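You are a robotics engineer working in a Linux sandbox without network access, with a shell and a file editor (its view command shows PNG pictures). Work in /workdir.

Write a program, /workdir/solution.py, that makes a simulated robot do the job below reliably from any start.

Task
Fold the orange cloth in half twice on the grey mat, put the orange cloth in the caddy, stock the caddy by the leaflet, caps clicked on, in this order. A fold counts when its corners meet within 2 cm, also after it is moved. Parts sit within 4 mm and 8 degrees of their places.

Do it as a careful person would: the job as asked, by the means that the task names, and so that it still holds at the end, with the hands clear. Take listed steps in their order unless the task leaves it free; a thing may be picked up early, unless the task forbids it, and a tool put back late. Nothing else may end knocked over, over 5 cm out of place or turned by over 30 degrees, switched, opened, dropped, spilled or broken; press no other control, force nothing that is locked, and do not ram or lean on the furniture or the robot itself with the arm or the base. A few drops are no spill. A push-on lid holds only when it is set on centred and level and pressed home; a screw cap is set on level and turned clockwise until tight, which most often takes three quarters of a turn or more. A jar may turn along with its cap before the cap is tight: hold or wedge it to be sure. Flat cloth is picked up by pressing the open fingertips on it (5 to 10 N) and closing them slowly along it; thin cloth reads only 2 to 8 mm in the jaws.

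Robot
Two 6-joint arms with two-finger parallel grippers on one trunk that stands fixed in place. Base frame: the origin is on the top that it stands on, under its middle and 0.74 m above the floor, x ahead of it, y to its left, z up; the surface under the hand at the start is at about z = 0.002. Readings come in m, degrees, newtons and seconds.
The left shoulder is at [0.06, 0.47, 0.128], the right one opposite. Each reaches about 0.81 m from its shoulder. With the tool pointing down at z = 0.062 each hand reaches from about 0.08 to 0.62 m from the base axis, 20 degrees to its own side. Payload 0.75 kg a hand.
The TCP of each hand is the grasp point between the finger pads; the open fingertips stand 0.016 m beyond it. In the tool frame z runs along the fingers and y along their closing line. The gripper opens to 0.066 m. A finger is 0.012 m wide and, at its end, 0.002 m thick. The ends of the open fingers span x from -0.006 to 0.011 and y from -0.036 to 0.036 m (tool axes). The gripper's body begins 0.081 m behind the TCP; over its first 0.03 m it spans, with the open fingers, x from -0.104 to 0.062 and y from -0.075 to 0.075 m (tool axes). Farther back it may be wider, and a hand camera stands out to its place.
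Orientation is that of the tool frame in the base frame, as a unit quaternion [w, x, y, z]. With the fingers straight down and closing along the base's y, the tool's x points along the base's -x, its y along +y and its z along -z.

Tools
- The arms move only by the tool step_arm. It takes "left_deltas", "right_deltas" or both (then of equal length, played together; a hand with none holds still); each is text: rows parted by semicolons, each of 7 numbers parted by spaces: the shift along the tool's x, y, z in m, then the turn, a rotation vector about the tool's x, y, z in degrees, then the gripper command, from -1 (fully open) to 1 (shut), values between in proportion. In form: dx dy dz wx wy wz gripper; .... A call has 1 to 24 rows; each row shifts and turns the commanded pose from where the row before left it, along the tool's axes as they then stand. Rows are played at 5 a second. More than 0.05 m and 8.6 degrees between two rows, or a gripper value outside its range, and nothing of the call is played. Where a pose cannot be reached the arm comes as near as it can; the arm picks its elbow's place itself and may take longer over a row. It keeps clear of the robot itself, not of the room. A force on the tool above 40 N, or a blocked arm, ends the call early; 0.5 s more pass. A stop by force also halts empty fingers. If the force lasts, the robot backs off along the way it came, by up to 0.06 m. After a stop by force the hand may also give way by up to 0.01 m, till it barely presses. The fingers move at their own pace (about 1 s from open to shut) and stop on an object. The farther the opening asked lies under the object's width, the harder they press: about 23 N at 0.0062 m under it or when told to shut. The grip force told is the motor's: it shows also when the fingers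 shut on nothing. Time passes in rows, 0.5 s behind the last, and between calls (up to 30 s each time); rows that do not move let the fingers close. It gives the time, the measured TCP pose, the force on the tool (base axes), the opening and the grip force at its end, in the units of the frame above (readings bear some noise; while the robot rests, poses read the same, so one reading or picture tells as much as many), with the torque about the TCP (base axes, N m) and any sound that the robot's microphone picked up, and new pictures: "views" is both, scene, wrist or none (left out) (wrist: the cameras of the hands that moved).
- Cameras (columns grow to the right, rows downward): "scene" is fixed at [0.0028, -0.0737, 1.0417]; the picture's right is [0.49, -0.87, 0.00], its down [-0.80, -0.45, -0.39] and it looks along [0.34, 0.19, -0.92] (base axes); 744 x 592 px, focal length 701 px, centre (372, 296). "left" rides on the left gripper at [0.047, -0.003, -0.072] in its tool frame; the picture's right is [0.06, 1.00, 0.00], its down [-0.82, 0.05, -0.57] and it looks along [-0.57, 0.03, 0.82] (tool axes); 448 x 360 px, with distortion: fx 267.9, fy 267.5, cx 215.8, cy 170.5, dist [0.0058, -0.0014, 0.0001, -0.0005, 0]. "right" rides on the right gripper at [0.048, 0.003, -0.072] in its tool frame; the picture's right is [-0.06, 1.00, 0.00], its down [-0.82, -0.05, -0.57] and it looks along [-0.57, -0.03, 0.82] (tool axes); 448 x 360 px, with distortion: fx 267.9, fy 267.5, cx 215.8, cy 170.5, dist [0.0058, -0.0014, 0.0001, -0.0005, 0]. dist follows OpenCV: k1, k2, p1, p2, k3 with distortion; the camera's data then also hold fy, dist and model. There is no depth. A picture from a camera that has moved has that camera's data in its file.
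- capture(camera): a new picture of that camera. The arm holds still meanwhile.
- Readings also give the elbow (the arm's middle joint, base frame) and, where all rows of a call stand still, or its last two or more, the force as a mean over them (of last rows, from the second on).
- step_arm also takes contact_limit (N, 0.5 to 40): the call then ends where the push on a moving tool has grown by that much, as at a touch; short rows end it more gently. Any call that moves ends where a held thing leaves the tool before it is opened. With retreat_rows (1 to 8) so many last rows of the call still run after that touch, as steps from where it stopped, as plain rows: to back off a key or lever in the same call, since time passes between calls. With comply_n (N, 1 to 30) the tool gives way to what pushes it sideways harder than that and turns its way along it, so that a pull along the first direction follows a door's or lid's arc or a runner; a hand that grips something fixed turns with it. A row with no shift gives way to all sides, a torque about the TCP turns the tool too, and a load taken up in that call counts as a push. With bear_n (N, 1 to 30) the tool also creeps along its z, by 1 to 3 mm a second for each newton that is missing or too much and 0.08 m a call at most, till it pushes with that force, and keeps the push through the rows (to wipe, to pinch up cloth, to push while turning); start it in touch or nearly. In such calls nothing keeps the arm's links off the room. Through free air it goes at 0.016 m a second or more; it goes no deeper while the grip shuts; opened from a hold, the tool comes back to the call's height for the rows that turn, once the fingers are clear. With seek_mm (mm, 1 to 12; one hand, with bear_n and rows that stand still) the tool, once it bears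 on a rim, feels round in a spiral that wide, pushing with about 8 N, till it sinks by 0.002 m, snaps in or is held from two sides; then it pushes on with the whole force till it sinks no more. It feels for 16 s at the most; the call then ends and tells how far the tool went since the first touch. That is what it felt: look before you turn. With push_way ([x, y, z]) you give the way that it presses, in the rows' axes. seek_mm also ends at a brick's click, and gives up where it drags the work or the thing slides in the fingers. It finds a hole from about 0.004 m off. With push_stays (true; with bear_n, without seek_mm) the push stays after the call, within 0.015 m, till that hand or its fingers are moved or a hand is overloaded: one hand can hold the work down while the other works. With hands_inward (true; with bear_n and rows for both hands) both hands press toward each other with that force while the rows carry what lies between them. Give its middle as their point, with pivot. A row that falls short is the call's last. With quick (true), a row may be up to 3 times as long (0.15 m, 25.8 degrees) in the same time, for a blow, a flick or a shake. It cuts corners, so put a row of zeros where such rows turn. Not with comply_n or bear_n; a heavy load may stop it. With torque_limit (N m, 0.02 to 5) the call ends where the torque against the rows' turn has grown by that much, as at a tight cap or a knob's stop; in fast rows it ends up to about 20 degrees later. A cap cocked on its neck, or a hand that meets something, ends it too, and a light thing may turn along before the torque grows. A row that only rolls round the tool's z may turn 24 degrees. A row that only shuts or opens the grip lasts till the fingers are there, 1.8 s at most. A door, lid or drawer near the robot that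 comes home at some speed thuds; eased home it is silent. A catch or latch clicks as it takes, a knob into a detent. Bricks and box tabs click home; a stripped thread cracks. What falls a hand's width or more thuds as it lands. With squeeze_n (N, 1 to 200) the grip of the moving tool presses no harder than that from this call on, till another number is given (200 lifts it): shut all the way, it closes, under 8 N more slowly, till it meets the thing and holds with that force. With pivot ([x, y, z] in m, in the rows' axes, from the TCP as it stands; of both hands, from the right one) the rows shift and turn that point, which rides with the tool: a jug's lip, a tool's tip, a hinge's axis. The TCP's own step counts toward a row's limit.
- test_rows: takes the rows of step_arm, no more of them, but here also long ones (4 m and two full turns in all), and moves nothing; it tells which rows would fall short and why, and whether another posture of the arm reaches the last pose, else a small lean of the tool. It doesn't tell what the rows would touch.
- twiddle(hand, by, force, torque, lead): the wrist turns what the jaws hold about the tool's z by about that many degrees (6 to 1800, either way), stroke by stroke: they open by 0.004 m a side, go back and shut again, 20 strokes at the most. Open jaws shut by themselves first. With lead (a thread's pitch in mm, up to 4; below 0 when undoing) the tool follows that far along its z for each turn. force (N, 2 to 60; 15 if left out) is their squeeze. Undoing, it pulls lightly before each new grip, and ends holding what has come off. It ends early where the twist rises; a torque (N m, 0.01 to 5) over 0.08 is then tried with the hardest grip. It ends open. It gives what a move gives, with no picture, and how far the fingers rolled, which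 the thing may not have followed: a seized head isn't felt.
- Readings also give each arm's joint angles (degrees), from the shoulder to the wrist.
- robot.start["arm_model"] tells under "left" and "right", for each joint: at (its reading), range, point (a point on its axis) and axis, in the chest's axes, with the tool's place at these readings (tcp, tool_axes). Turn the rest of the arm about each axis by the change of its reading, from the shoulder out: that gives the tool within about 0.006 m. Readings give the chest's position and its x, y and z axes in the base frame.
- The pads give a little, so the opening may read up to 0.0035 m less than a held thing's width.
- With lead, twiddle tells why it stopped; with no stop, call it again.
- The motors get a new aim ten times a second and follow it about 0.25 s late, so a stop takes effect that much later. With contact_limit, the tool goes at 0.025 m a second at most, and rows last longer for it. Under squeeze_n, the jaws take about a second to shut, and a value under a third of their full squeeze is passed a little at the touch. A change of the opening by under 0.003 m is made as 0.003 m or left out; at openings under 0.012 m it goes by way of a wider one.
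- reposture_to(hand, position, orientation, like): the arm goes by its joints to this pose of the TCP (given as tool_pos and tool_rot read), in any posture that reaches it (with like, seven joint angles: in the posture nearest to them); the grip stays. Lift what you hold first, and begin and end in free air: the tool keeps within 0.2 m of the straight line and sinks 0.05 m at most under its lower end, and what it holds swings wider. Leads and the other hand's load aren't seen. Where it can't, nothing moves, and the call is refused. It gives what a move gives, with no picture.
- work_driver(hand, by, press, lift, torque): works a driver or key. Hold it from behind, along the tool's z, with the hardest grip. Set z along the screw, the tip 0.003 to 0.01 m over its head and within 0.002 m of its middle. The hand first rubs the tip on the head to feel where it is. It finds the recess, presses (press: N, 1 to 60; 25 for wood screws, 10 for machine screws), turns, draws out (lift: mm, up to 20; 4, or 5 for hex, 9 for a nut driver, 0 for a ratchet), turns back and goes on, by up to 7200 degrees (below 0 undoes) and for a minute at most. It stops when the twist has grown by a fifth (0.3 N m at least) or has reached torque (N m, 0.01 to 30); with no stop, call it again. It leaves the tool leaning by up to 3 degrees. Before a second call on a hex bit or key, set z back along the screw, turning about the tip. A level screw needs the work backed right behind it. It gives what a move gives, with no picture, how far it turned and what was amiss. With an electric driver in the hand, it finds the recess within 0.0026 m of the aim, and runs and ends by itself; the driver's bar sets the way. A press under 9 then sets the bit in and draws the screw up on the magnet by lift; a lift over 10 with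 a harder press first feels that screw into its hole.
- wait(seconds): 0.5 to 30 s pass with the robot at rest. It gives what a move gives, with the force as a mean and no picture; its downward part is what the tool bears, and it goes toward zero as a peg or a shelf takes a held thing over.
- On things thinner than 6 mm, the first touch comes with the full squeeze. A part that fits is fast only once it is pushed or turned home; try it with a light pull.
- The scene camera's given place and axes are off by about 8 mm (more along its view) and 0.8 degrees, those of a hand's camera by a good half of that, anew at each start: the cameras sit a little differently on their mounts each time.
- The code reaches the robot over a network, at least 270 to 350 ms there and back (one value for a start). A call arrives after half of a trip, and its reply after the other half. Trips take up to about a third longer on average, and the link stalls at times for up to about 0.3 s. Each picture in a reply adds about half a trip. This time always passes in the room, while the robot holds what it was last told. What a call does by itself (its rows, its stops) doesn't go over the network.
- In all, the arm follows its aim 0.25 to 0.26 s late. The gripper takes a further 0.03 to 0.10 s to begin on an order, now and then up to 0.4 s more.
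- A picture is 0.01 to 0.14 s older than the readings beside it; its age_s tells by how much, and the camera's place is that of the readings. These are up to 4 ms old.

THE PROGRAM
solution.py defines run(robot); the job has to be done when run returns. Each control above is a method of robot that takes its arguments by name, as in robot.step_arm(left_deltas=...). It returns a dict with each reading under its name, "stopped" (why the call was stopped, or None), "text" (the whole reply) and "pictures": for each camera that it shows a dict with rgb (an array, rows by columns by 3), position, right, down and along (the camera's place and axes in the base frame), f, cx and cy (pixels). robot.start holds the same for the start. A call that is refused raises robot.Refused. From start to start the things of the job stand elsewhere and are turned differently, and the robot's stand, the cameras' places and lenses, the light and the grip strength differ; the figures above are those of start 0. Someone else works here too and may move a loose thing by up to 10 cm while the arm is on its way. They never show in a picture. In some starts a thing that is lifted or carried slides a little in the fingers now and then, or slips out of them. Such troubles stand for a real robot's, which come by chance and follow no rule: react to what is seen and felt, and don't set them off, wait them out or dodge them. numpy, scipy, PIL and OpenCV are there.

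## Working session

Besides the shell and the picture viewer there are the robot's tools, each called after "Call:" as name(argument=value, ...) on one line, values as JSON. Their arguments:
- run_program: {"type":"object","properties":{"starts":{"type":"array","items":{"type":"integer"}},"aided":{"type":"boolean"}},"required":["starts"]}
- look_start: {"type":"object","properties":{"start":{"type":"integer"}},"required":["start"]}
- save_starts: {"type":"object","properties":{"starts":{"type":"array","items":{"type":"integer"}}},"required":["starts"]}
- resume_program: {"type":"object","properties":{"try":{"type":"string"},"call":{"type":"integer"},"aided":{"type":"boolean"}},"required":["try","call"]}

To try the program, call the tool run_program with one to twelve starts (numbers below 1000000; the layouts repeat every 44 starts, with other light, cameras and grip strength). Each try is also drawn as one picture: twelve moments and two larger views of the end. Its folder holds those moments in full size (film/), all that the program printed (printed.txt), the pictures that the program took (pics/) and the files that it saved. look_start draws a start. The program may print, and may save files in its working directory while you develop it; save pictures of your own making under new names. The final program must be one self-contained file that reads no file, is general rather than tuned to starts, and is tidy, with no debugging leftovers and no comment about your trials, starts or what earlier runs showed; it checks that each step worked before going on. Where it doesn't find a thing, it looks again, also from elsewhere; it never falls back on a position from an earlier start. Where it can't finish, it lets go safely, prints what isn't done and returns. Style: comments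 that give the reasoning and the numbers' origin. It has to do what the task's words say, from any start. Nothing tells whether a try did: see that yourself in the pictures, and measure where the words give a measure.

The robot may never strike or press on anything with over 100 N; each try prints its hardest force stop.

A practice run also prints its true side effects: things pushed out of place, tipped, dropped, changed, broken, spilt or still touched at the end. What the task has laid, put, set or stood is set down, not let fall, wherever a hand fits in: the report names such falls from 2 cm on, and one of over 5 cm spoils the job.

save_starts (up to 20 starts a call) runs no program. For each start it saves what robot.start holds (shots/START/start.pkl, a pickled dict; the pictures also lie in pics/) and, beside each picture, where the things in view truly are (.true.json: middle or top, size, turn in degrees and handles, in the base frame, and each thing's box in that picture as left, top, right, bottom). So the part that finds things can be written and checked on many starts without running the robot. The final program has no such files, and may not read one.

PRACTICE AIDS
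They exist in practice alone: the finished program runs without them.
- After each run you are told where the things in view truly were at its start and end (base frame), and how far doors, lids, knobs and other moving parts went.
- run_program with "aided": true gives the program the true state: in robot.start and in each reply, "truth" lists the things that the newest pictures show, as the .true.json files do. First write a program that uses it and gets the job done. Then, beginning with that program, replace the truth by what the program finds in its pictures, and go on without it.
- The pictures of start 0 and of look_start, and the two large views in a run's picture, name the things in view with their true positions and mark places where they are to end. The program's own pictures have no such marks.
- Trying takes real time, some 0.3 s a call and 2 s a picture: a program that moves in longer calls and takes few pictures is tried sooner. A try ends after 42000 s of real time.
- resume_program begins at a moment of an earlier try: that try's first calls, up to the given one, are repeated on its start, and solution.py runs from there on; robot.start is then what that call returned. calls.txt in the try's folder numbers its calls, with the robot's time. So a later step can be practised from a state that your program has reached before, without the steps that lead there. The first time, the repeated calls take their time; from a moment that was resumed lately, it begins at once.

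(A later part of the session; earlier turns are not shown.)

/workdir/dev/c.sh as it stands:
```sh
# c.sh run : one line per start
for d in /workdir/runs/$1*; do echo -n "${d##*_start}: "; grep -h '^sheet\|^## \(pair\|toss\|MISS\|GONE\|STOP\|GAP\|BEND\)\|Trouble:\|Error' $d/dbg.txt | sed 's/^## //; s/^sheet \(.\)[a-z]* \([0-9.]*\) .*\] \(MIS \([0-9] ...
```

Call:
run_program(starts=[190,196,194,204,207,192,193,197,198,199,200,202], aided=true)

```text
start 190: the program ran to its end; ended at 788 s after 321 calls; force stops 0; side effects: none; picture: runs/184_start190/film.png
truly, at the start (base frame, m): orange cloth middle [0.43, -0.206, 0.019], its own corners [[0.321, -0.177, 0.003], [0.379, -0.245, 0.003], [0.508, -0.305, 0.003], [0.496, -0.087, 0.004]], 39% lying open; caddy top [0.391, 0.095, 0.006], turned 175.0 degrees; white spray bottle middle [0.225, 0.374, 0.048], turned 158.0 degrees; red air blower middle [0.207, 0.256, 0.059], turned -168.0 degrees; yellow swab tube middle [0.145, 0.233, 0.039], turned -52.0 degrees; green putty pot middle [0.122, 0.07, 0.022], turned -161.0 degrees; blue bottle cap middle [0.506, 0.376, 0.015], turned -136.0 degrees; black tube cap middle [0.437, 0.395, 0.009], turned -132.0 degrees; green pot lid middle [0.277, 0.302, 0.008], turned -104.0 degrees; teal cleaning caddy middle [0.394, 0.126, 0.018], turned 175.0 degrees; leaflet middle [0.644, 0.285, 0.133], turned -90.0 degrees
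truly, at the end (base frame, m): orange cloth middle [0.386, 0.119, 0.01], its own corners [[0.32, 0.051, 0.014], [0.326, 0.062, 0.023], [0.323, 0.065, 0.024], [0.321, 0.049, 0.007]], 25% lying open; grey mat top [0.375, -0.145, 0.002], turned -90.0 degrees; caddy top [0.391, 0.095, 0.006], turned 175.0 degrees; white spray bottle middle [0.471, 0.215, 0.052], turned 133.0 degrees; red air blower middle [0.42, 0.22, 0.063], turned -166.0 degrees; yellow swab tube middle [0.374, 0.222, 0.043], turned 9.0 degrees; green putty pot middle [0.33, 0.226, 0.026], turned -151.0 degrees; blue bottle cap middle [0.471, 0.216, 0.091], turned -10.0 degrees; black tube cap middle [0.374, 0.223, 0.081], turned -127.0 degrees; green pot lid middle [0.33, 0.226, 0.048], turned -39.0 degrees; red data lead middle [0.233, -0.453, 0.002]; yellow data lead middle [0.33, -0.453, 0.002]; red data plug middle [0.257, -0.545, 0.004], turned 90.0 degrees; yellow data plug middle [0.306, -0.545, 0.004], turned 90.0 degrees; yellow data plug middle [0.354, -0.545, 0.004], turned 90.0 degrees; blue data lead middle [0.427, -0.453, 0.002]

start 196: the program ran to its end; ended at 944 s after 384 calls; force stops 0; side effects: none; picture: runs/184_start196/film.png
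truly, at the start (base frame, m): orange cloth middle [0.406, -0.162, 0.02], its own corners [[0.323, -0.11, 0.014], [0.353, -0.192, 0.003], [0.465, -0.259, 0.003], [0.397, -0.066, 0.013]], 24% lying open; caddy top [0.378, 0.129, 0.005], turned 176.0 degrees; white spray bottle middle [0.226, 0.288, 0.048], turned -45.0 degrees; red air blower middle [0.444, 0.436, 0.059], turned -68.0 degrees; yellow swab tube middle [0.158, 0.289, 0.039], turned -140.0 degrees; green putty pot middle [0.235, 0.105, 0.022], turned -75.0 degrees; blue bottle cap middle [0.382, 0.44, 0.015], turned -82.0 degrees; black tube cap middle [0.262, 0.423, 0.009], turned -176.0 degrees; green pot lid middle [0.126, 0.128, 0.008], turned 170.0 degrees; teal cleaning caddy middle [0.38, 0.16, 0.018], turned 176.0 degrees; leaflet middle [0.631, 0.334, 0.133], turned -88.0 degrees
truly, at the end (base frame, m): orange cloth middle [0.379, 0.147, 0.01], its own corners [[0.314, 0.079, 0.017], [0.335, 0.08, 0.015], [0.318, 0.08, 0.008], [0.319, 0.078, 0.014]], 25% lying open; caddy top [0.377, 0.128, 0.005], turned 177.0 degrees; white spray bottle middle [0.454, 0.251, 0.052], turned -47.0 degrees; red air blower middle [0.402, 0.254, 0.063], turned -85.0 degrees; yellow swab tube middle [0.354, 0.256, 0.043], turned -83.0 degrees; green putty pot middle [0.314, 0.256, 0.026], turned -69.0 degrees; blue bottle cap middle [0.454, 0.251, 0.091], turned 104.0 degrees; black tube cap middle [0.354, 0.256, 0.081], turned -171.0 degrees; green pot lid middle [0.314, 0.256, 0.048], turned -111.0 degrees; red data lead middle [0.233, -0.453, 0.002]; yellow data lead middle [0.33, -0.453, 0.002]; red data plug middle [0.257, -0.545, 0.004], turned 90.0 degrees; yellow data plug middle [0.306, -0.545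, 0.004], turned 90.0 degrees; red data plug middle [0.209, -0.545, 0.004], turned 90.0 degrees; yellow data plug middle [0.354, -0.545, 0.004], turned 90.0 degrees; blue data lead middle [0.427, -0.453, 0.002]

start 194: the program ran to its end; ended at 916 s after 389 calls; force stops 0; side effects: none; picture: runs/184_start194/film.png
truly, at the start (base frame, m): orange cloth middle [0.396, -0.167, 0.018], its own corners [[0.287, -0.156, 0.003], [0.351, -0.202, 0.003], [0.452, -0.263, 0.004], [0.459, -0.04, 0.004]], 40% lying open; grey mat top [0.375, -0.145, 0.002], turned -90.0 degrees; caddy top [0.39, 0.202, 0.005], turned 2.0 degrees; white spray bottle middle [0.208, 0.289, 0.048], turned -142.0 degrees; red air blower middle [0.247, 0.454, 0.059], turned 37.0 degrees; yellow swab tube middle [0.282, 0.337, 0.039], turned -176.0 degrees; green putty pot middle [0.119, 0.102, 0.022], turned 179.0 degrees; blue bottle cap middle [0.377, 0.333, 0.015], turned 95.0 degrees; black tube cap middle [0.425, 0.337, 0.009], turned 18.0 degrees; green pot lid middle [0.415, 0.394, 0.008], turned -75.0 degrees; blue data lead middle [0.427, -0.453, 0.002]; blue data plug middle [0.403, -0.545, 0.004], turned 90.0 degrees; yellow data lead middle [0.33, -0.453, 0.002]; yellow data plug middle [0.354, -0.545, 0.004], turned 90.0 degrees; blue data plug middle [0.451, -0.545, 0.004], turned 90.0 degrees; red data lead middle [0.233, -0.453, 0.002]
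truly, at the end (base frame, m): orange cloth middle [0.383, 0.221, 0.009], its own corners [[0.325, 0.152, 0.011], [0.335, 0.147, 0.012], [0.322, 0.148, 0.006], [0.322, 0.149, 0.011]], 26% lying open; grey mat top [0.375, -0.145, 0.002], turned -90.0 degrees; caddy top [0.39, 0.202, 0.005], turned 2.0 degrees; white spray bottle middle [0.325, 0.074, 0.054], turned -146.0 degrees; red air blower middle [0.377, 0.078, 0.065], turned 81.0 degrees; yellow swab tube middle [0.423, 0.079, 0.044], turned 16.0 degrees; green putty pot middle [0.467, 0.078, 0.028], turned 68.0 degrees; blue bottle cap middle [0.325, 0.074, 0.093], turned -13.0 degrees; black tube cap middle [0.423, 0.079, 0.083], turned -91.0 degrees; green pot lid middle [0.467, 0.079, 0.05], turned 102.0 degrees; red data lead middle [0.233, -0.453, 0.002]; yellow data lead middle [0.33, -0.453, 0.002]; red data plug middle [0.257, -0.545, 0.004], turned 90.0 degrees; yellow data plug middle [0.306, -0.545, 0.004], turned 90.0 degrees; yellow data plug middle [0.354, -0.545, 0.004], turned 90.0 degrees; blue data lead middle [0.427, -0.453, 0.002]

start 204: the program ran to its end; ended at 832 s after 366 calls; force stops 0; side effects: none; picture: runs/184_start204/film.png
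truly, at the start (base frame, m): orange cloth middle [0.42, -0.222, 0.02], its own corners [[0.317, -0.196, 0.006], [0.374, -0.253, 0.003], [0.51, -0.303, 0.005], [0.471, -0.116, 0.014]], 29% lying open; grey mat top [0.375, -0.145, 0.002], turned -90.0 degrees; white spray bottle middle [0.082, 0.113, 0.048], turned -115.0 degrees; red air blower middle [0.221, 0.18, 0.059], turned 69.0 degrees; yellow swab tube middle [0.444, 0.399, 0.039], turned 101.0 degrees; green putty pot middle [0.145, 0.134, 0.022], turned 16.0 degrees; blue bottle cap middle [0.386, 0.37, 0.015], turned -39.0 degrees; black tube cap middle [0.158, 0.359, 0.009], turned -80.0 degrees; green pot lid middle [0.115, 0.269, 0.008], turned 134.0 degrees; teal cleaning caddy middle [0.415, 0.2, 0.017], turned -90.0 degrees; leaflet middle [0.644, 0.285, 0.133], turned -90.0 degrees
truly, at the end (base frame, m): orange cloth middle [0.45, 0.211, 0.008], its own corners [[0.403, 0.13, 0.007], [0.404, 0.129, 0.013], [0.408, 0.127, 0.014], [0.407, 0.13, 0.005]], 26% lying open; grey mat top [0.375, -0.145, 0.002], turned -90.0 degrees; caddy top [0.446, 0.199, 0.004], turned -90.0 degrees; white spray bottle middle [0.321, 0.27, 0.052], turned -166.0 degrees; red air blower middle [0.32, 0.219, 0.063], turned 78.0 degrees; yellow swab tube middle [0.322, 0.169, 0.043], turned -152.0 degrees; green putty pot middle [0.32, 0.129, 0.026], turned 29.0 degrees; blue bottle cap middle [0.321, 0.27, 0.091], turned -99.0 degrees; black tube cap middle [0.322, 0.169, 0.081], turned -110.0 degrees; green pot lid middle [0.32, 0.129, 0.048], turned 126.0 degrees; red data lead middle [0.233, -0.453, 0.002]; yellow data lead middle [0.33, -0.453, 0.002]; red data plug middle [0.257, -0.545, 0.004], turned 90.0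 degrees; yellow data plug middle [0.306, -0.545, 0.004], turned 90.0 degrees; yellow data plug middle [0.354, -0.545, 0.004], turned 90.0 degrees; blue data lead middle [0.427, -0.453, 0.002]

start 207: the program ran to its end; ended at 1433 s after 575 calls; force stops 0; side effects: none; picture: runs/184_start207/film.png
truly, at the start (base frame, m): orange cloth middle [0.441, -0.073, 0.02], its own corners [[0.327, -0.066, 0.007], [0.399, -0.112, 0.003], [0.522, -0.149, 0.004], [0.481, 0.056, 0.004]], 35% lying open; grey mat top [0.375, -0.145, 0.002], turned -90.0 degrees; caddy top [0.446, 0.2, 0.004], turned -90.0 degrees; white spray bottle middle [0.126, 0.123, 0.048], turned -122.0 degrees; red air blower middle [0.462, 0.408, 0.059], turned 39.0 degrees; yellow swab tube middle [0.297, 0.396, 0.039], turned 16.0 degrees; green putty pot middle [0.228, 0.396, 0.022], turned -33.0 degrees; blue bottle cap middle [0.482, 0.336, 0.015], turned -76.0 degrees; black tube cap middle [0.395, 0.335, 0.009], turned -88.0 degrees; green pot lid middle [0.138, 0.237, 0.008], turned -139.0 degrees; teal cleaning caddy middle [0.415, 0.2, 0.017], turned -90.0 degrees; leaflet middle [0.646, 0.321, 0.133], turned -90.0 degrees
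truly, at the end (base frame, m): orange cloth middle [0.456, 0.203, 0.01], its own corners [[0.42, 0.115, 0.009], [0.413, 0.119, 0.008], [0.41, 0.141, 0.014], [0.428, 0.116, 0.005]], 26% lying open; grey mat top [0.375, -0.145, 0.002], turned -90.0 degrees; caddy top [0.446, 0.2, 0.004], turned -90.0 degrees; white spray bottle middle [0.319, 0.27, 0.052], turned -80.0 degrees; green putty pot middle [0.323, 0.127, 0.026], turned -73.0 degrees; black tube cap middle [0.322, 0.169, 0.081], turned 105.0 degrees; green pot lid middle [0.323, 0.127, 0.048], turned -151.0 degrees; red data lead middle [0.233, -0.453, 0.002]; yellow data lead middle [0.33, -0.453, 0.002]; red data plug middle [0.257, -0.545, 0.004], turned 90.0 degrees; yellow data plug middle [0.306, -0.545, 0.004], turned 90.0 degrees; red data plug middle [0.209, -0.545, 0.004], turned 90.0 degrees; yellow data plug middle [0.354, -0.545, 0.004], turned 90.0 degrees; blue data lead middle [0.427, -0.453, 0.002]; blue data plug middle [0.403, -0.545, 0.004], turned 90.0 degrees; teal cleaning caddy middle [0.415, 0.2, 0.017], turned -90.0 degrees

start 192: the program ran to its end; ended at 842 s after 373 calls; force stops 0; side effects: none; picture: runs/184_start192/film.png
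truly, at the start (base frame, m): orange cloth middle [0.408, -0.164, 0.02], its own corners [[0.301, -0.169, 0.004], [0.377, -0.2, 0.003], [0.516, -0.221, 0.005], [0.405, -0.029, 0.004]], 39% lying open; caddy top [0.446, 0.15, 0.004], turned -90.0 degrees; white spray bottle middle [0.178, 0.119, 0.048], turned -115.0 degrees; red air blower middle [0.194, 0.211, 0.059], turned 159.0 degrees; yellow swab tube middle [0.373, 0.363, 0.039], turned 39.0 degrees; green putty pot middle [0.124, -0.024, 0.022], turned -55.0 degrees; blue bottle cap middle [0.482, 0.393, 0.015], turned 54.0 degrees; black tube cap middle [0.297, 0.325, 0.009], turned -130.0 degrees; green pot lid middle [0.182, 0.293, 0.008], turned -73.0 degrees; teal cleaning caddy middle [0.415, 0.15, 0.017], turned -90.0 degrees; leaflet middle [0.644, 0.235, 0.133], turned -90.0 degrees
truly, at the end (base frame, m): orange cloth middle [0.448, 0.163, 0.008], its own corners [[0.394, 0.085, 0.009], [0.406, 0.082, 0.012], [0.399, 0.085, 0.005], [0.399, 0.085, 0.007]], 26% lying open; grey mat top [0.375, -0.195, 0.002], turned -90.0 degrees; red air blower middle [0.318, 0.172, 0.063], turned 173.0 degrees; yellow swab tube middle [0.318, 0.123, 0.043], turned -14.0 degrees; green putty pot middle [0.318, 0.082, 0.026], turned -129.0 degrees; blue bottle cap middle [0.32, 0.221, 0.091], turned 10.0 degrees; black tube cap middle [0.318, 0.123, 0.081], turned 177.0 degrees; green pot lid middle [0.318, 0.082, 0.048], turned -93.0 degrees; yellow data lead middle [0.33, -0.503, 0.002]; red data lead middle [0.233, -0.503, 0.002]; yellow data plug middle [0.306, -0.595, 0.004], turned 90.0 degrees; red data plug middle [0.257, -0.595, 0.004], turned 90.0 degrees; blue data lead middle [0.427, -0.503,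 0.002]; yellow data plug middle [0.354, -0.595, 0.004], turned 90.0 degrees; red data plug middle [0.209, -0.595, 0.004], turned 90.0 degrees; blue data plug middle [0.403, -0.595, 0.004], turned 90.0 degrees

start 193: the program ran to its end; ended at 783 s after 342 calls; force stops 0; side effects: none; picture: runs/184_start193/film.png
truly, at the start (base frame, m): orange cloth middle [0.431, -0.144, 0.02], its own corners [[0.322, -0.104, 0.007], [0.384, -0.17, 0.003], [0.5, -0.24, 0.006], [0.483, -0.031, 0.004]], 35% lying open; grey mat top [0.375, -0.095, 0.002], turned -90.0 degrees; caddy top [0.446, 0.25, 0.004], turned -90.0 degrees; white spray bottle middle [0.24, 0.187, 0.048], turned -80.0 degrees; red air blower middle [0.48, 0.435, 0.059], turned -172.0 degrees; yellow swab tube middle [0.109, 0.022, 0.039], turned 126.0 degrees; green putty pot middle [0.256, 0.382, 0.022], turned 5.0 degrees; blue bottle cap middle [0.481, 0.493, 0.015], turned -103.0 degrees; black tube cap middle [0.356, 0.419, 0.009], turned -126.0 degrees; green pot lid middle [0.165, 0.356, 0.008], turned -104.0 degrees; teal cleaning caddy middle [0.415, 0.25, 0.017], turned -90.0 degrees; leaflet middle [0.644, 0.335, 0.133], turned -90.0 degrees; yellow data lead middle [0.33, -0.403, 0.002]; blue data lead middle [0.427, -0.403, 0.002]; red data lead middle [0.233, -0.403, 0.002]
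truly, at the end (base frame, m): orange cloth middle [0.447, 0.263, 0.008], its own corners [[0.386, 0.188, 0.007], [0.393, 0.19, 0.013], [0.395, 0.19, 0.014], [0.392, 0.187, 0.005]], 26% lying open; grey mat top [0.375, -0.095, 0.002], turned -90.0 degrees; caddy top [0.446, 0.25, 0.004], turned -90.0 degrees; white spray bottle middle [0.32, 0.321, 0.052], turned -52.0 degrees; red air blower middle [0.322, 0.269, 0.063], turned 145.0 degrees; yellow swab tube middle [0.321, 0.222, 0.043], turned -122.0 degrees; green putty pot middle [0.322, 0.18, 0.026], turned -49.0 degrees; blue bottle cap middle [0.32, 0.321, 0.091], turned 174.0 degrees; black tube cap middle [0.321, 0.222, 0.081], turned 131.0 degrees; green pot lid middle [0.322, 0.18, 0.048], turned -135.0 degrees; red data plug middle [0.257, -0.495, 0.004], turned 90.0 degrees; yellow data plug middle [0.306, -0.495, 0.004], turned 90.0 degrees; red data lead middle [0.233, -0.403, 0.002]; yellow data lead middle [0.33, -0.403, 0.002]; yellow data plug middle [0.354, -0.495, 0.004], turned 90.0 degrees; teal cleaning caddy middle [0.415, 0.25, 0.017], turned -90.0 degrees

start 197: the program ran to its end; ended at 879 s after 383 calls; force stops 0; side effects: none; picture: runs/184_start197/film.png
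truly, at the start (base frame, m): orange cloth middle [0.415, -0.088, 0.021], its own corners [[0.305, -0.079, 0.007], [0.384, -0.112, 0.003], [0.509, -0.155, 0.006], [0.432, 0.033, 0.004]], 32% lying open; grey mat top [0.375, -0.145, 0.002], turned -90.0 degrees; caddy top [0.446, 0.2, 0.004], turned -90.0 degrees; white spray bottle middle [0.042, 0.115, 0.048], turned -133.0 degrees; red air blower middle [0.095, 0.044, 0.059], turned -104.0 degrees; yellow swab tube middle [0.243, 0.449, 0.039], turned -31.0 degrees; green putty pot middle [0.156, 0.165, 0.022], turned -165.0 degrees; blue bottle cap middle [0.49, 0.343, 0.015], turned 59.0 degrees; black tube cap middle [0.365, 0.344, 0.009], turned 130.0 degrees; green pot lid middle [0.246, 0.211, 0.008], turned -58.0 degrees; teal cleaning caddy middle [0.415, 0.2, 0.017], turned -90.0 degrees; leaflet middle [0.644, 0.285, 0.133], turned -90.0 degrees
truly, at the end (base frame, m): orange cloth middle [0.443, 0.219, 0.008], its own corners [[0.389, 0.144, 0.013], [0.394, 0.142, 0.016], [0.388, 0.144, 0.005], [0.386, 0.145, 0.008]], 26% lying open; grey mat top [0.375, -0.145, 0.002], turned -90.0 degrees; caddy top [0.445, 0.2, 0.004], turned -90.0 degrees; white spray bottle middle [0.32, 0.271, 0.052], turned 131.0 degrees; red air blower middle [0.319, 0.221, 0.063], turned -142.0 degrees; yellow swab tube middle [0.319, 0.17, 0.043], turned 66.0 degrees; green putty pot middle [0.321, 0.129, 0.026], turned -155.0 degrees; blue bottle cap middle [0.32, 0.271, 0.091], turned 102.0 degrees; black tube cap middle [0.319, 0.17, 0.081], turned -54.0 degrees; green pot lid middle [0.321, 0.129, 0.048], turned 14.0 degrees; red data lead middle [0.233, -0.453, 0.002]; yellow data lead middle [0.33, -0.453, 0.002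]; red data plug middle [0.257, -0.545, 0.004], turned 90.0 degrees; yellow data plug middle [0.306, -0.545, 0.004], turned 90.0 degrees; yellow data plug middle [0.354, -0.545, 0.004], turned 90.0 degrees; blue data lead middle [0.427, -0.453, 0.002]

start 198: the program ran to its end; ended at 3217 s after 1211 calls; force stops 0; side effects: none; picture: runs/184_start198/film.png
truly, at the start (base frame, m): orange cloth middle [0.4, -0.085, 0.019], its own corners [[0.295, -0.095, 0.004], [0.365, -0.125, 0.003], [0.479, -0.176, 0.006], [0.427, 0.052, 0.003]], 40% lying open; grey mat top [0.375, -0.045, 0.002], turned -90.0 degrees; caddy top [0.446, 0.3, 0.004], turned -90.0 degrees; white spray bottle middle [0.238, 0.288, 0.048], turned 30.0 degrees; red air blower middle [0.23, 0.566, 0.059], turned 24.0 degrees; yellow swab tube middle [0.096, 0.287, 0.039], turned 71.0 degrees; green putty pot middle [0.085, 0.108, 0.022], turned 5.0 degrees; blue bottle cap middle [0.385, 0.491, 0.015], turned -77.0 degrees; black tube cap middle [0.311, 0.539, 0.009], turned 39.0 degrees; green pot lid middle [0.49, 0.489, 0.008], turned 139.0 degrees; teal cleaning caddy middle [0.415, 0.3, 0.017], turned -90.0 degrees; leaflet middle [0.644, 0.385, 0.133], turned -90.0 degrees
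truly, at the end (base frame, m): orange cloth middle [0.449, 0.317, 0.009], its own corners [[0.396, 0.238, 0.016], [0.399, 0.237, 0.015], [0.395, 0.246, 0.009], [0.391, 0.247, 0.009]], 26% lying open; grey mat top [0.375, -0.045, 0.002], turned -90.0 degrees; caddy top [0.445, 0.3, 0.004], turned -90.0 degrees; white spray bottle middle [0.32, 0.37, 0.052], turned 56.0 degrees; red air blower middle [0.319, 0.32, 0.063], turned -57.0 degrees; yellow swab tube middle [0.32, 0.271, 0.043], turned -115.0 degrees; green putty pot middle [0.32, 0.229, 0.026], turned -78.0 degrees; blue bottle cap middle [0.32, 0.37, 0.091], turned 147.0 degrees; black tube cap middle [0.32, 0.271, 0.081], turned -64.0 degrees; green pot lid middle [0.32, 0.229, 0.048], turned 15.0 degrees; red data plug middle [0.257, -0.445, 0.004], turned 82.0 degrees; yellow data plug middle [0.306, -0.445, 0.004], turned 90.0 degrees; yellow data plug middle [0.354, -0.445, 0.004], turned 92.0 degrees; teal cleaning caddy middle [0.414, 0.3, 0.017], turned -90.0 degrees; yellow data lead middle [0.329, -0.353, 0.002]; red data lead middle [0.221, -0.353, 0.002]

start 199: the program ran to its end; ended at 950 s after 448 calls; force stops 0; side effects: none; picture: runs/184_start199/film.png
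truly, at the start (base frame, m): orange cloth middle [0.387, -0.221, 0.021], its own corners [[0.296, -0.166, 0.003], [0.341, -0.241, 0.003], [0.479, -0.316, 0.005], [0.442, -0.118, 0.004]], 33% lying open; caddy top [0.446, 0.15, 0.004], turned -90.0 degrees; white spray bottle middle [0.235, 0.143, 0.048], turned 94.0 degrees; red air blower middle [0.121, 0.349, 0.059], turned -39.0 degrees; yellow swab tube middle [0.249, 0.086, 0.039], turned -57.0 degrees; green putty pot middle [0.14, -0.036, 0.022], turned -171.0 degrees; blue bottle cap middle [0.495, 0.307, 0.015], turned 98.0 degrees; black tube cap middle [0.242, 0.312, 0.009], turned -45.0 degrees; green pot lid middle [0.156, 0.124, 0.008], turned -100.0 degrees; blue data lead middle [0.427, -0.503, 0.002]; teal cleaning caddy middle [0.415, 0.15, 0.017], turned -90.0 degrees; yellow data lead middle [0.33, -0.503, 0.002]; blue data plug middle [0.403, -0.595, 0.004], turned 90.0 degrees; yellow data plug middle [0.354, -0.595, 0.004], turned 90.0 degrees; blue data plug middle [0.451, -0.595, 0.004], turned 90.0 degrees; leaflet middle [0.644, 0.235, 0.133], turned -90.0 degrees
truly, at the end (base frame, m): orange cloth middle [0.449, 0.163, 0.008], its own corners [[0.4, 0.083, 0.006], [0.4, 0.083, 0.014], [0.404, 0.081, 0.014], [0.404, 0.083, 0.005]], 26% lying open; grey mat top [0.375, -0.195, 0.002], turned -90.0 degrees; caddy top [0.445, 0.151, 0.004], turned -90.0 degrees; white spray bottle middle [0.319, 0.222, 0.052], turned 112.0 degrees; red air blower middle [0.319, 0.171, 0.063], turned -26.0 degrees; yellow swab tube middle [0.321, 0.121, 0.043], turned 99.0 degrees; green putty pot middle [0.14, -0.036, 0.022], turned -171.0 degrees; blue bottle cap middle [0.319, 0.222, 0.091],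 turned 119.0 degrees; black tube cap middle [0.321, 0.121, 0.081], turned -96.0 degrees; green pot lid middle [0.156, 0.124, 0.008], turned -100.0 degrees; red data lead middle [0.233, -0.503, 0.002]; yellow data lead middle [0.33, -0.503, 0.002]; yellow data plug middle [0.306, -0.595, 0.004], turned 90.0 degrees; blue data lead middle [0.427, -0.503, 0.002]; yellow data plug middle [0.354, -0.595, 0.004], turned 90.0 degrees; blue data plug middle [0.403, -0.595, 0.004], turned 90.0 degrees
Not done: pot, lid (the pot is not in its place).

start 200: the program ran to its end; ended at 1628 s after 669 calls; force stops 0; side effects: none; picture: runs/184_start200/film.png
truly, at the start (base frame, m): orange cloth middle [0.419, -0.105, 0.02], its own corners [[0.315, -0.06, 0.003], [0.377, -0.124, 0.003], [0.514, -0.199, 0.006], [0.451, 0.004, 0.004]], 34% lying open; grey mat top [0.375, -0.145, 0.002], turned -90.0 degrees; caddy top [0.446, 0.2, 0.004], turned -90.0 degrees; white spray bottle middle [0.101, 0.123, 0.048], turned 175.0 degrees; red air blower middle [0.4, 0.496, 0.059], turned 74.0 degrees; yellow swab tube middle [0.196, 0.188, 0.039], turned -151.0 degrees; green putty pot middle [0.068, 0.228, 0.022], turned 15.0 degrees; blue bottle cap middle [0.461, 0.356, 0.015], turned -6.0 degrees; black tube cap middle [0.322, 0.469, 0.009], turned -165.0 degrees; green pot lid middle [0.169, 0.343, 0.008], turned 179.0 degrees; teal cleaning caddy middle [0.415, 0.2, 0.017], turned -90.0 degrees; leaflet middle [0.644, 0.285, 0.133], turned -90.0 degrees
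truly, at the end (base frame, m): orange cloth middle [0.448, 0.22, 0.009], its own corners [[0.387, 0.15, 0.017], [0.395, 0.149, 0.013], [0.393, 0.146, 0.006], [0.401, 0.159, 0.018]], 26% lying open; grey mat top [0.375, -0.145, 0.002], turned -90.0 degrees; caddy top [0.445, 0.2, 0.004], turned -90.0 degrees; white spray bottle middle [0.32, 0.27, 0.052], turned -136.0 degrees; red air blower middle [0.319, 0.221, 0.063], turned 16.0 degrees; yellow swab tube middle [0.319, 0.172, 0.043], turned 6.0 degrees; green putty pot middle [0.319, 0.128, 0.026], turned 35.0 degrees; blue bottle cap middle [0.32, 0.27, 0.091], turned 11.0 degrees; black tube cap middle [0.319, 0.172, 0.081], turned 117.0 degrees; green pot lid middle [0.319, 0.128, 0.048], turned 140.0 degrees; red data lead middle [0.233, -0.453, 0.002]; yellow data lead middle [0.33, -0.453, 0.002]; red data plug middle [0.257, -0.545, 0.004], turned 90.0 degrees; yellow data plug middle [0.306, -0.545, 0.004], turned 90.0 degrees; red data plug middle [0.209, -0.545, 0.004], turned 90.0 degrees; yellow data plug middle [0.354, -0.545, 0.004], turned 90.0 degrees

start 202: the program ran to its end; ended at 881 s after 376 calls; force stops 0; side effects: none; picture: runs/184_start202/film.png
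truly, at the start (base frame, m): orange cloth middle [0.41, -0.164, 0.02], its own corners [[0.296, -0.158, 0.006], [0.368, -0.199, 0.003], [0.502, -0.23, 0.005], [0.457, -0.039, 0.004]], 33% lying open; grey mat top [0.375, -0.145, 0.002], turned -90.0 degrees; caddy top [0.446, 0.2, 0.004], turned -90.0 degrees; white spray bottle middle [0.21, 0.31, 0.048], turned -156.0 degrees; red air blower middle [0.145, 0.14, 0.059], turned -133.0 degrees; yellow swab tube middle [0.031, 0.17, 0.039], turned 147.0 degrees; green putty pot middle [0.238, 0.153, 0.022], turned 71.0 degrees; blue bottle cap middle [0.507, 0.447, 0.015], turned -132.0 degrees; black tube cap middle [0.127, 0.273, 0.009], turned 101.0 degrees; green pot lid middle [0.244, 0.389, 0.008], turned 141.0 degrees; teal cleaning caddy middle [0.415, 0.2, 0.017], turned -90.0 degrees; leaflet middle [0.646, 0.281, 0.133], turned -90.0 degrees
truly, at the end (base frame, m): orange cloth middle [0.446, 0.218, 0.008], its own corners [[0.395, 0.138, 0.012], [0.401, 0.138, 0.014], [0.39, 0.144, 0.005], [0.389, 0.144, 0.007]], 26% lying open; grey mat top [0.375, -0.145, 0.002], turned -90.0 degrees; caddy top [0.446, 0.2, 0.004], turned -90.0 degrees; white spray bottle middle [0.319, 0.27, 0.052], turned -149.0 degrees; red air blower middle [0.319, 0.22, 0.063], turned -112.0 degrees; yellow swab tube middle [0.321, 0.169, 0.043], turned -59.0 degrees; green putty pot middle [0.321, 0.128, 0.026], turned 19.0 degrees; blue bottle cap middle [0.319, 0.27, 0.091], turned -25.0 degrees; black tube cap middle [0.321, 0.169, 0.081], turned 89.0 degrees; green pot lid middle [0.321, 0.128, 0.048], turned 83.0 degrees; yellow data lead middle [0.33, -0.453, 0.002]; red data lead middle [0.233, -0.453, 0.002];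 yellow data plug middle [0.306, -0.545, 0.004], turned 90.0 degrees; red data plug middle [0.257, -0.545, 0.004], turned 90.0 degrees; yellow data plug middle [0.354, -0.545, 0.004], turned 90.0 degrees; blue data lead middle [0.427, -0.453, 0.002]
```

```bash
cd /workdir && cp -r src dev/src_184 && wc -l src/*.py && bash dev/c.sh 184 2>&1 | cut -c1-220 | head -80
```

```text
   174 src/a_kin.py
   487 src/b_view.py
   229 src/c_arm.py
   194 src/d_room.py
   269 src/e_find.py
   179 src/f_sheet.py
   222 src/g_cloth.py
   508 src/g_fold.py
   513 src/h_stock.py
    26 src/i_run.py
  2801 total
190: l.400 P158f 3-2 l.918 l1.000 l1.016 l1.016 s.528(7) p.269(22) t.251(23) 
192: l.408 P177b 3-0 l.973 l1.012 l1.011 s.539(10) p.275(12) t.265(11) 
193: l.357 P150f 3-2 l.946 l1.014 l1.014 s.535(11) p.272(11) t.262(10) 
194: l.414 P156b 3-0 l.939 l1.015 l1.030 l1.030 s.541(10) p.267(12) t.257(14) BEND left 90.1 
196: l.247 P207f 3-2 l.874 l.948 P139b 3-0 l.980 l1.022 l1.017 s.530(17) p.275(21) t.266(21) 
197: l.337 P145b 3-0 l.941 l.994 l.992 s.527(14) p.273(11) t.261(12) 
198: l.410 P168f 3-2 l.945 l1.006 l1.010 l1.006 P147f 3-2 l.945 l1.020 l1.020 l1.025 P153b 0-1~ l.989 l.989 s.546(26) p.288(28) STOP the cloth does not lie as it should toss right l.206 P208b 0-x l.397 P174f 3-0 l.870 l1
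199: l.348 P189f 3-2 l.974 l1.018 l1.018 s.537(11) GAP 10 p.271(10) t.265(9) BEND left 89.5 <run_path>.Trouble: the pot is not in its place 
200: l.355 P169b 3-0 l.946 l1.000 l1.002 s.528(5) p.288(21) STOP the cloth does not lie as it should toss right l.299 P217f 3-x l.361 P182b 2~-x l.487 P167f 2-x l.892 l.958 l.965 l.991 l.975 P165b 1-0 l.921 l.992 l.993 s
202: l.352 P162b 3-0 l.958 l1.011 l1.008 s.532(4) p.275(17) t.265(15) BEND left 90.5 
204: l.300 P149f 3-2 l.941 l1.020 l1.018 s.543(10) p.276(12) t.266(10) 
207: l.369 P189f x-2 MISS [0.0, 0.0021] l.364 P182f 3-x l.272 toss right l.396 P233b 1-2 l.837 P156f 0-3~ l.403 P132b x-2 l.815 P193b 0-1~ GAP 11 GAP 11 GAP 8 l.885 l.904 l.924 l.915 P135b 0-1 l.904 l.975 l.990 l.990 s.5
```

```bash
cd /workdir && cat runs/184_start199/printed.txt | tail -20; tail -60 runs/184_start199/dbg.txt | cut -c1-200
```

```text
Not done: pot, lid (the pot is not in its place).
404  877 l n10 [0.2737 0.3739 0.2488] e [-122.7  -88.3   -5.6   -1.6   -5.6   36.8] F [-3.4, 1.6, -3.8] op 0.0655 0.0  ['left hand out of reach, approached as far as the arm can: row 2 (row 2: joint 4
405  879 l n16 [0.2985 0.348  0.2506] e [-78.2 106.5  -3.6   7.6  -5.3 -65.8] F [-2.6, 2.2, -3.1] op 0.0655 0.0  ['left hand out of reach, approached as far as the arm can: row 4 (row 4: joint 4, 5 at
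406  880 l n10 [0.2963 0.3264 0.2502] e [ 19.6 165.   -4.    7.6  -6.5 -40.3] F [-3.0, 2.5, -2.7] op 0.0655 0.1  ['left hand out of reach, approached as far as the arm can: row 2 (row 2: joint 4, 5 at
407  882 l n13 [0.2772 0.2774 0.2513] e [ 60.3 135.1  -3.   -0.6  -8.9  43.5] F [-3.3, 3.6, -3.3] op 0.0655 0.1  ['left hand out of reach, approached as far as the arm can: row 4 (row 4: joint 4, 5 at
408  884 l n23 [0.2682 0.2297 0.2508] e [ 10.1 126.4  -3.5  -8.   -3.   92.4] F [-3.4, 4.3, -3.7] op 0.0655 0.2  ['left hand out of reach, approached as far as the arm can: row 6 (row 6: joint 4, 5, 6
409  885 l n20 [0.2671 0.228  0.2506] e [108.9 -15.3  -3.7  -8.7  -2.4 101.9] F [-0.6, 0.8, -0.1] op 0.0655 0.0  ['left hand out of reach, approached as far as the arm can: row 1 (row 1: joint 5, 6 at
410  886 l n24 [0.2673 0.2276 0.2507] e [ 29.  -75.8  -3.6 -10.5   0.7 141.6] F [-0.7, 0.9, -1.3] op 0.0655 0.1  ['left hand out of reach, approached as far as the arm can: row 1 (row 1: joint 5, 6 at
found {'lid': [177, 101]}
412  893 l n8 [0.3282 0.2437 0.1999] e [-24.2  -8.   35.5   2.2  -4.5 -10.5] F [-0.5, 0.6, 0.7] op 0.0655 0.1  ['left hand out of reach, approached as far as the arm can: row 5 (row 5: joint 4 at its 
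413  894 l n19 [0.3454 0.2263 0.1953] e [-57.5  77.   31.1   8.4  -3.6 -79.5] F [-3.8, 4.2, -2.2] op 0.0655 0.1  ['left hand out of reach, approached as far as the arm can: row 4 (row 4: joint 4 at it
fallen pot [0.4313 0.2233 0.    ] 0.01 [ 0.998   0.0473 -0.0409] {'name': 'green putty pot', 'centre': [0.14, -0.036, 0.022], 'size': [0.034, 0.034, 0.044], 'yaw': -171.0, 'tilt': 0, 'foot_top_z': [0.
414  896 l n9 [0.3403 0.2808 0.2152] e [  13.5 -140.8  -39.     4.2   -8.4   -6.1] F [2.9, -1.2, 0.8] op 0.0655 0.1  ['left hand out of reach, approached as far as the arm can: row 3 (row 3: joint 4 a
415  898 l n5 [0.3311 0.2771 0.2179] e [ 34.5  35.3 -36.4   5.3  -7.5  -5.4] F [-1.5, 2.9, -3.1] op 0.0655 0.0  ['left hand out of reach, approached as far as the arm can: row 1 (row 1: joint 4 at its
416  899 l n10 [0.3289 0.2502 0.2317] e [  2.3  47.4 -22.7   0.9  -6.9  27.6] F [-4.6, 4.1, -3.1] op 0.0655 0.2  ['left hand out of reach, approached as far as the arm can: row 4 (row 4: joint 4, 5 at
417  901 l n17 [0.3157 0.2583 0.2366] e [ 48.7 -65.  -17.8  -3.8  -4.3  72.1] F [5.1, -3.8, 3.1] op 0.0655 0.0  ['left hand out of reach, approached as far as the arm can: row 4 (row 4: joint 4, 5, 6 
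418  902 l n21 [0.315  0.2581 0.2369] e [  17.9 -165.2  -17.5   -5.7   -3.   111.9] F [4.9, -4.4, 3.3] op 0.0655 0.1  ['left hand out of reach, approached as far as the arm can: row 1 (row 1: joint 4,
419  904 l n16 [0.3141 0.2577 0.2364] e [-103.  -105.7  -18.    -4.4   -4.4   81.5] F [4.7, -4.4, 3.4] op 0.0655 0.1  ['left hand out of reach, approached as far as the arm can: row 1 (row 1: joint 4,
caddy [ 2.3  9.7 -3.6] [[112, 473], [11, 97]]
heading caddy [211, 291, 126, 231]
420  908 l n12 [0.2858 0.3775 0.2463] e [  29.5 -124.2   -8.     3.9   -6.1  -31.6] F [4.3, -1.7, 2.8] op 0.0655 0.1  ['left hand out of reach, approached as far as the arm can: row 5 (row 5: joint 4,
421  909 l n11 [0.2958 0.3865 0.2422] e [-100.1  -75.6  -12.3   -0.6   -5.    41.6] F [-3.7, 2.6, -3.4] op 0.0655 0.0  ['left hand out of reach, approached as far as the arm can: row 2 (row 2: joint 4
422  911 l n16 [0.3169 0.3606 0.2455] e [-59.4 119.3  -8.8   7.7  -3.8 -61.6] F [-3.7, 2.8, -2.6] op 0.0655 0.0  ['left hand out of reach, approached as far as the arm can: row 4 (row 4: joint 4, 5 at
423  912 l n10 [0.3128 0.3365 0.2483] e [ 36.4 175.2  -6.    7.8  -5.4 -37.1] F [-3.3, 2.7, -3.7] op 0.0655 0.0  ['left hand out of reach, approached as far as the arm can: row 2 (row 2: joint 4, 5 at
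424  914 l n13 [0.2915 0.2948 0.2466] e [ 75.  152.6  -7.8   0.8  -8.6  48.8] F [-3.8, 2.6, -3.8] op 0.0655 0.2  ['left hand out of reach, approached as far as the arm can: row 3 (row 3: joint 4, 5 at
425  916 l n24 [0.2789 0.2404 0.2499] e [ 21.  137.1  -4.4  -7.5  -3.3  94.9] F [-2.6, 3.5, -3.2] op 0.0655 0.1  ['left hand out of reach, approached as far as the arm can: row 7 (row 7: joint 5, 6 at
426  918 l n20 [0.2779 0.2376 0.2498] e [119.8  -5.7  -4.5  -8.4  -2.6 104.4] F [0.9, -0.6, 0.6] op 0.0655 0.0  ['left hand out of reach, approached as far as the arm can: row 1 (row 1: joint 5, 6 at 
427  919 l n24 [0.2776 0.2373 0.2498] e [ 37.9 -63.4  -4.3  -8.8   0.6 138.6] F [1.1, -0.9, 1.9] op 0.0655 0.0  ['left hand out of reach, approached as far as the arm can: row 1 (row 1: joint 5, 6 at 
found {'lid': [179, 106]}
429  921 l n10 [0.305  0.3333 0.2497] e [-21.5 -89.1  -4.7   2.1  -5.9 -23.2] F [4.2, -3.1, 2.7] op 0.0655 0.1  ['left hand out of reach, approached as far as the arm can: row 5 (row 5: joint 4, 5 at 
430  922 l n7 [0.3009 0.3275 0.2497] e [  4.4  85.1  -4.7   2.7  -6.  -20.7] F [-2.8, 2.4, -2.9] op 0.0655 0.1  ['left hand out of reach, approached as far as the arm can: row 1 (row 1: joint 4, 5 at 
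431  924 l n8 [0.3019 0.3175 0.2478] e [-24.6 115.   -6.6  -0.   -6.4  27.1] F [-3.6, 3.1, -3.7] op 0.0655 0.1  ['left hand out of reach, approached as far as the arm can: row 1 (row 1: joint 4, 5 at 
432  925 l n17 [0.2984 0.3146 0.2501] e [31.5 -8.2 -4.3 -4.9 -4.7 78.3] F [5.4, -3.0, 2.3] op 0.0655 0.0  ['left hand out of reach, approached as far as the arm can: row 2 (row 2: joint 4, 5, 6 at its
433  926 l n22 [0.2983 0.3146 0.25  ] e [   1.4 -108.2   -4.4   -6.9   -3.   118.2] F [4.4, -2.5, 2.4] op 0.0655 0.1  ['left hand out of reach, approached as far as the arm can: row 1 (row 1: joint 4,
434  928 l n17 [0.2974 0.313  0.2497] e [-119.6  -49.8   -4.6   -5.5   -4.4   87.9] F [3.5, -1.9, 2.6] op 0.0655 0.1  ['left hand out of reach, approached as far as the arm can: row 1 (row 1: joint 4,
caddy [ 8.8 -0.6 -0.7] [[220, 346], [0, 105]]
435  930 l n11 [0.2814 0.3813 0.2507] e [  25.1 -120.6   -3.7    3.5   -5.8  -35.2] F [3.9, -2.1, 2.0] op 0.0655 0.1  ['left hand out of reach, approached as far as the arm can: row 4 (row 4: joint 4,
436  931 l n10 [0.2862 0.388  0.2502] e [-110.1  -74.    -4.2   -1.4   -5.8   41. ] F [-3.1, 1.7, -4.0] op 0.0655 0.1  ['left hand out of reach, approached as far as the arm can: row 1 (row 1: joint 4
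437  932 l n16 [0.3034 0.3643 0.2506] e [-73.  122.8  -3.7   7.4  -4.6 -65.3] F [-3.3, 2.4, -1.7] op 0.0655 0.1  ['left hand out of reach, approached as far as the arm can: row 3 (row 3: joint 4, 5 at
438  934 l n10 [0.3034 0.3402 0.2524] e [ 26.8 178.9  -1.8   7.5  -6.3 -39.7] F [-4.1, 3.1, -3.8] op 0.0655 0.0  ['left hand out of reach, approached as far as the arm can: row 2 (row 2: joint 4, 5 at
439  936 l n13 [0.285  0.2964 0.2515] e [ 68.3 154.2  -2.8  -0.1  -8.7  46.2] F [-2.8, 4.0, -3.1] op 0.0655 0.0  ['left hand out of reach, approached as far as the arm can: row 3 (row 3: joint 4, 5 at
440  938 l n24 [0.2734 0.2448 0.2534] e [ 15.4 141.6  -0.8  -8.1  -3.2  94.9] F [-3.4, 4.0, -3.6] op 0.0655 0.0  ['left hand out of reach, approached as far as the arm can: row 6 (row 6: joint 4, 5, 6
441  939 l n20 [0.2729 0.2433 0.2535] e [114.9   0.1  -0.8  -8.7  -2.6 104.5] F [-0.5, 0.6, -1.8] op 0.0655 0.1  ['left hand out of reach, approached as far as the arm can: row 1 (row 1: joint 4, 5, 6
442  940 l n24 [0.2725 0.2426 0.2535] e [ 32.9 -58.2  -0.7  -9.2   0.9 138.4] F [-0.4, 2.0, -0.1] op 0.0655 0.1  ['left hand out of reach, approached as far as the arm can: row 1 (row 1: joint 5, 6 at
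found {'lid': [177, 101]}
444  943 l n24 [0.2715 0.242  0.2539] e [ 17.1 117.3  89.7  -7.8  -1.4 130.8] F [-1.8, 2.6, -2.0] op 0.0655 0.1  ['left hand out of reach, approached as far as the arm can: row 1 (row 1: joint 5, 6 at
445  944 l n9 [0.2683 0.2379 0.2532] e [98.1 38.  89.  -3.8 -5.5 39.9] F [3.6, -3.0, 2.2] op 0.0655 0.2  ['left hand out of reach, approached as far as the arm can: row 1 (row 1: joint 5, 6 at its end
446  946 l n11 [0.2159 0.2018 0.2292] e [121.2  86.8  65.    2.6  -8.2 -33.7] F [2.0, -1.0, 2.5] op 0.0655 0.1  ['left hand out of reach, approached as far as the arm can: row 4 (row 4: joint 4 at its
fallen pot [0.1765 0.117  0.    ] 0.0 [-0.369   0.9293 -0.0137] {'name': 'green putty pot', 'centre': [0.14, -0.036, 0.022], 'size': [0.034, 0.034, 0.044], 'yaw': -171.0, 'tilt': 0, 'foot_top_z': [0.0
Traceback (most recent call last):
  File "solution.py", line 2814, in main
    stock(arms, room, name, place)
    ~~~~~^^^^^^^^^^^^^^^^^^^^^^^^^
  File "solution.py", line 2791, in stock
    raise Trouble(f"the {name} is not in its place")
<run_path>.Trouble: the pot is not in its place

447  948 l n2 [0.2158 0.2019 0.2287] e [-0.1  0.1 -0.5  0.  -0.   0.1] F [1.0, 0.0, 2.9] op 0.0655 0.0  
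447  948 r n2 [ 0.2807 -0.4417  0.2556] e [0. 0. 0. 0. 0. 0.] F [0.3, -0.3, -0.8] op 0.066 0.1  
448  950 l n8 [0.2946 0.3635 0.252 ] e [-3.4  2.1 -2.   2.1 -0.5  0.1] F [1.9, -1.0, -0.1] op 0.0655 0.1  
448  950 r n8 [ 0.2772 -0.4403  0.2537] e [-0.6  0.5 -0.3  0.1 -0.  -0.1] F [2.1, 0.9, 3.1] op 0.066 0.1  
```

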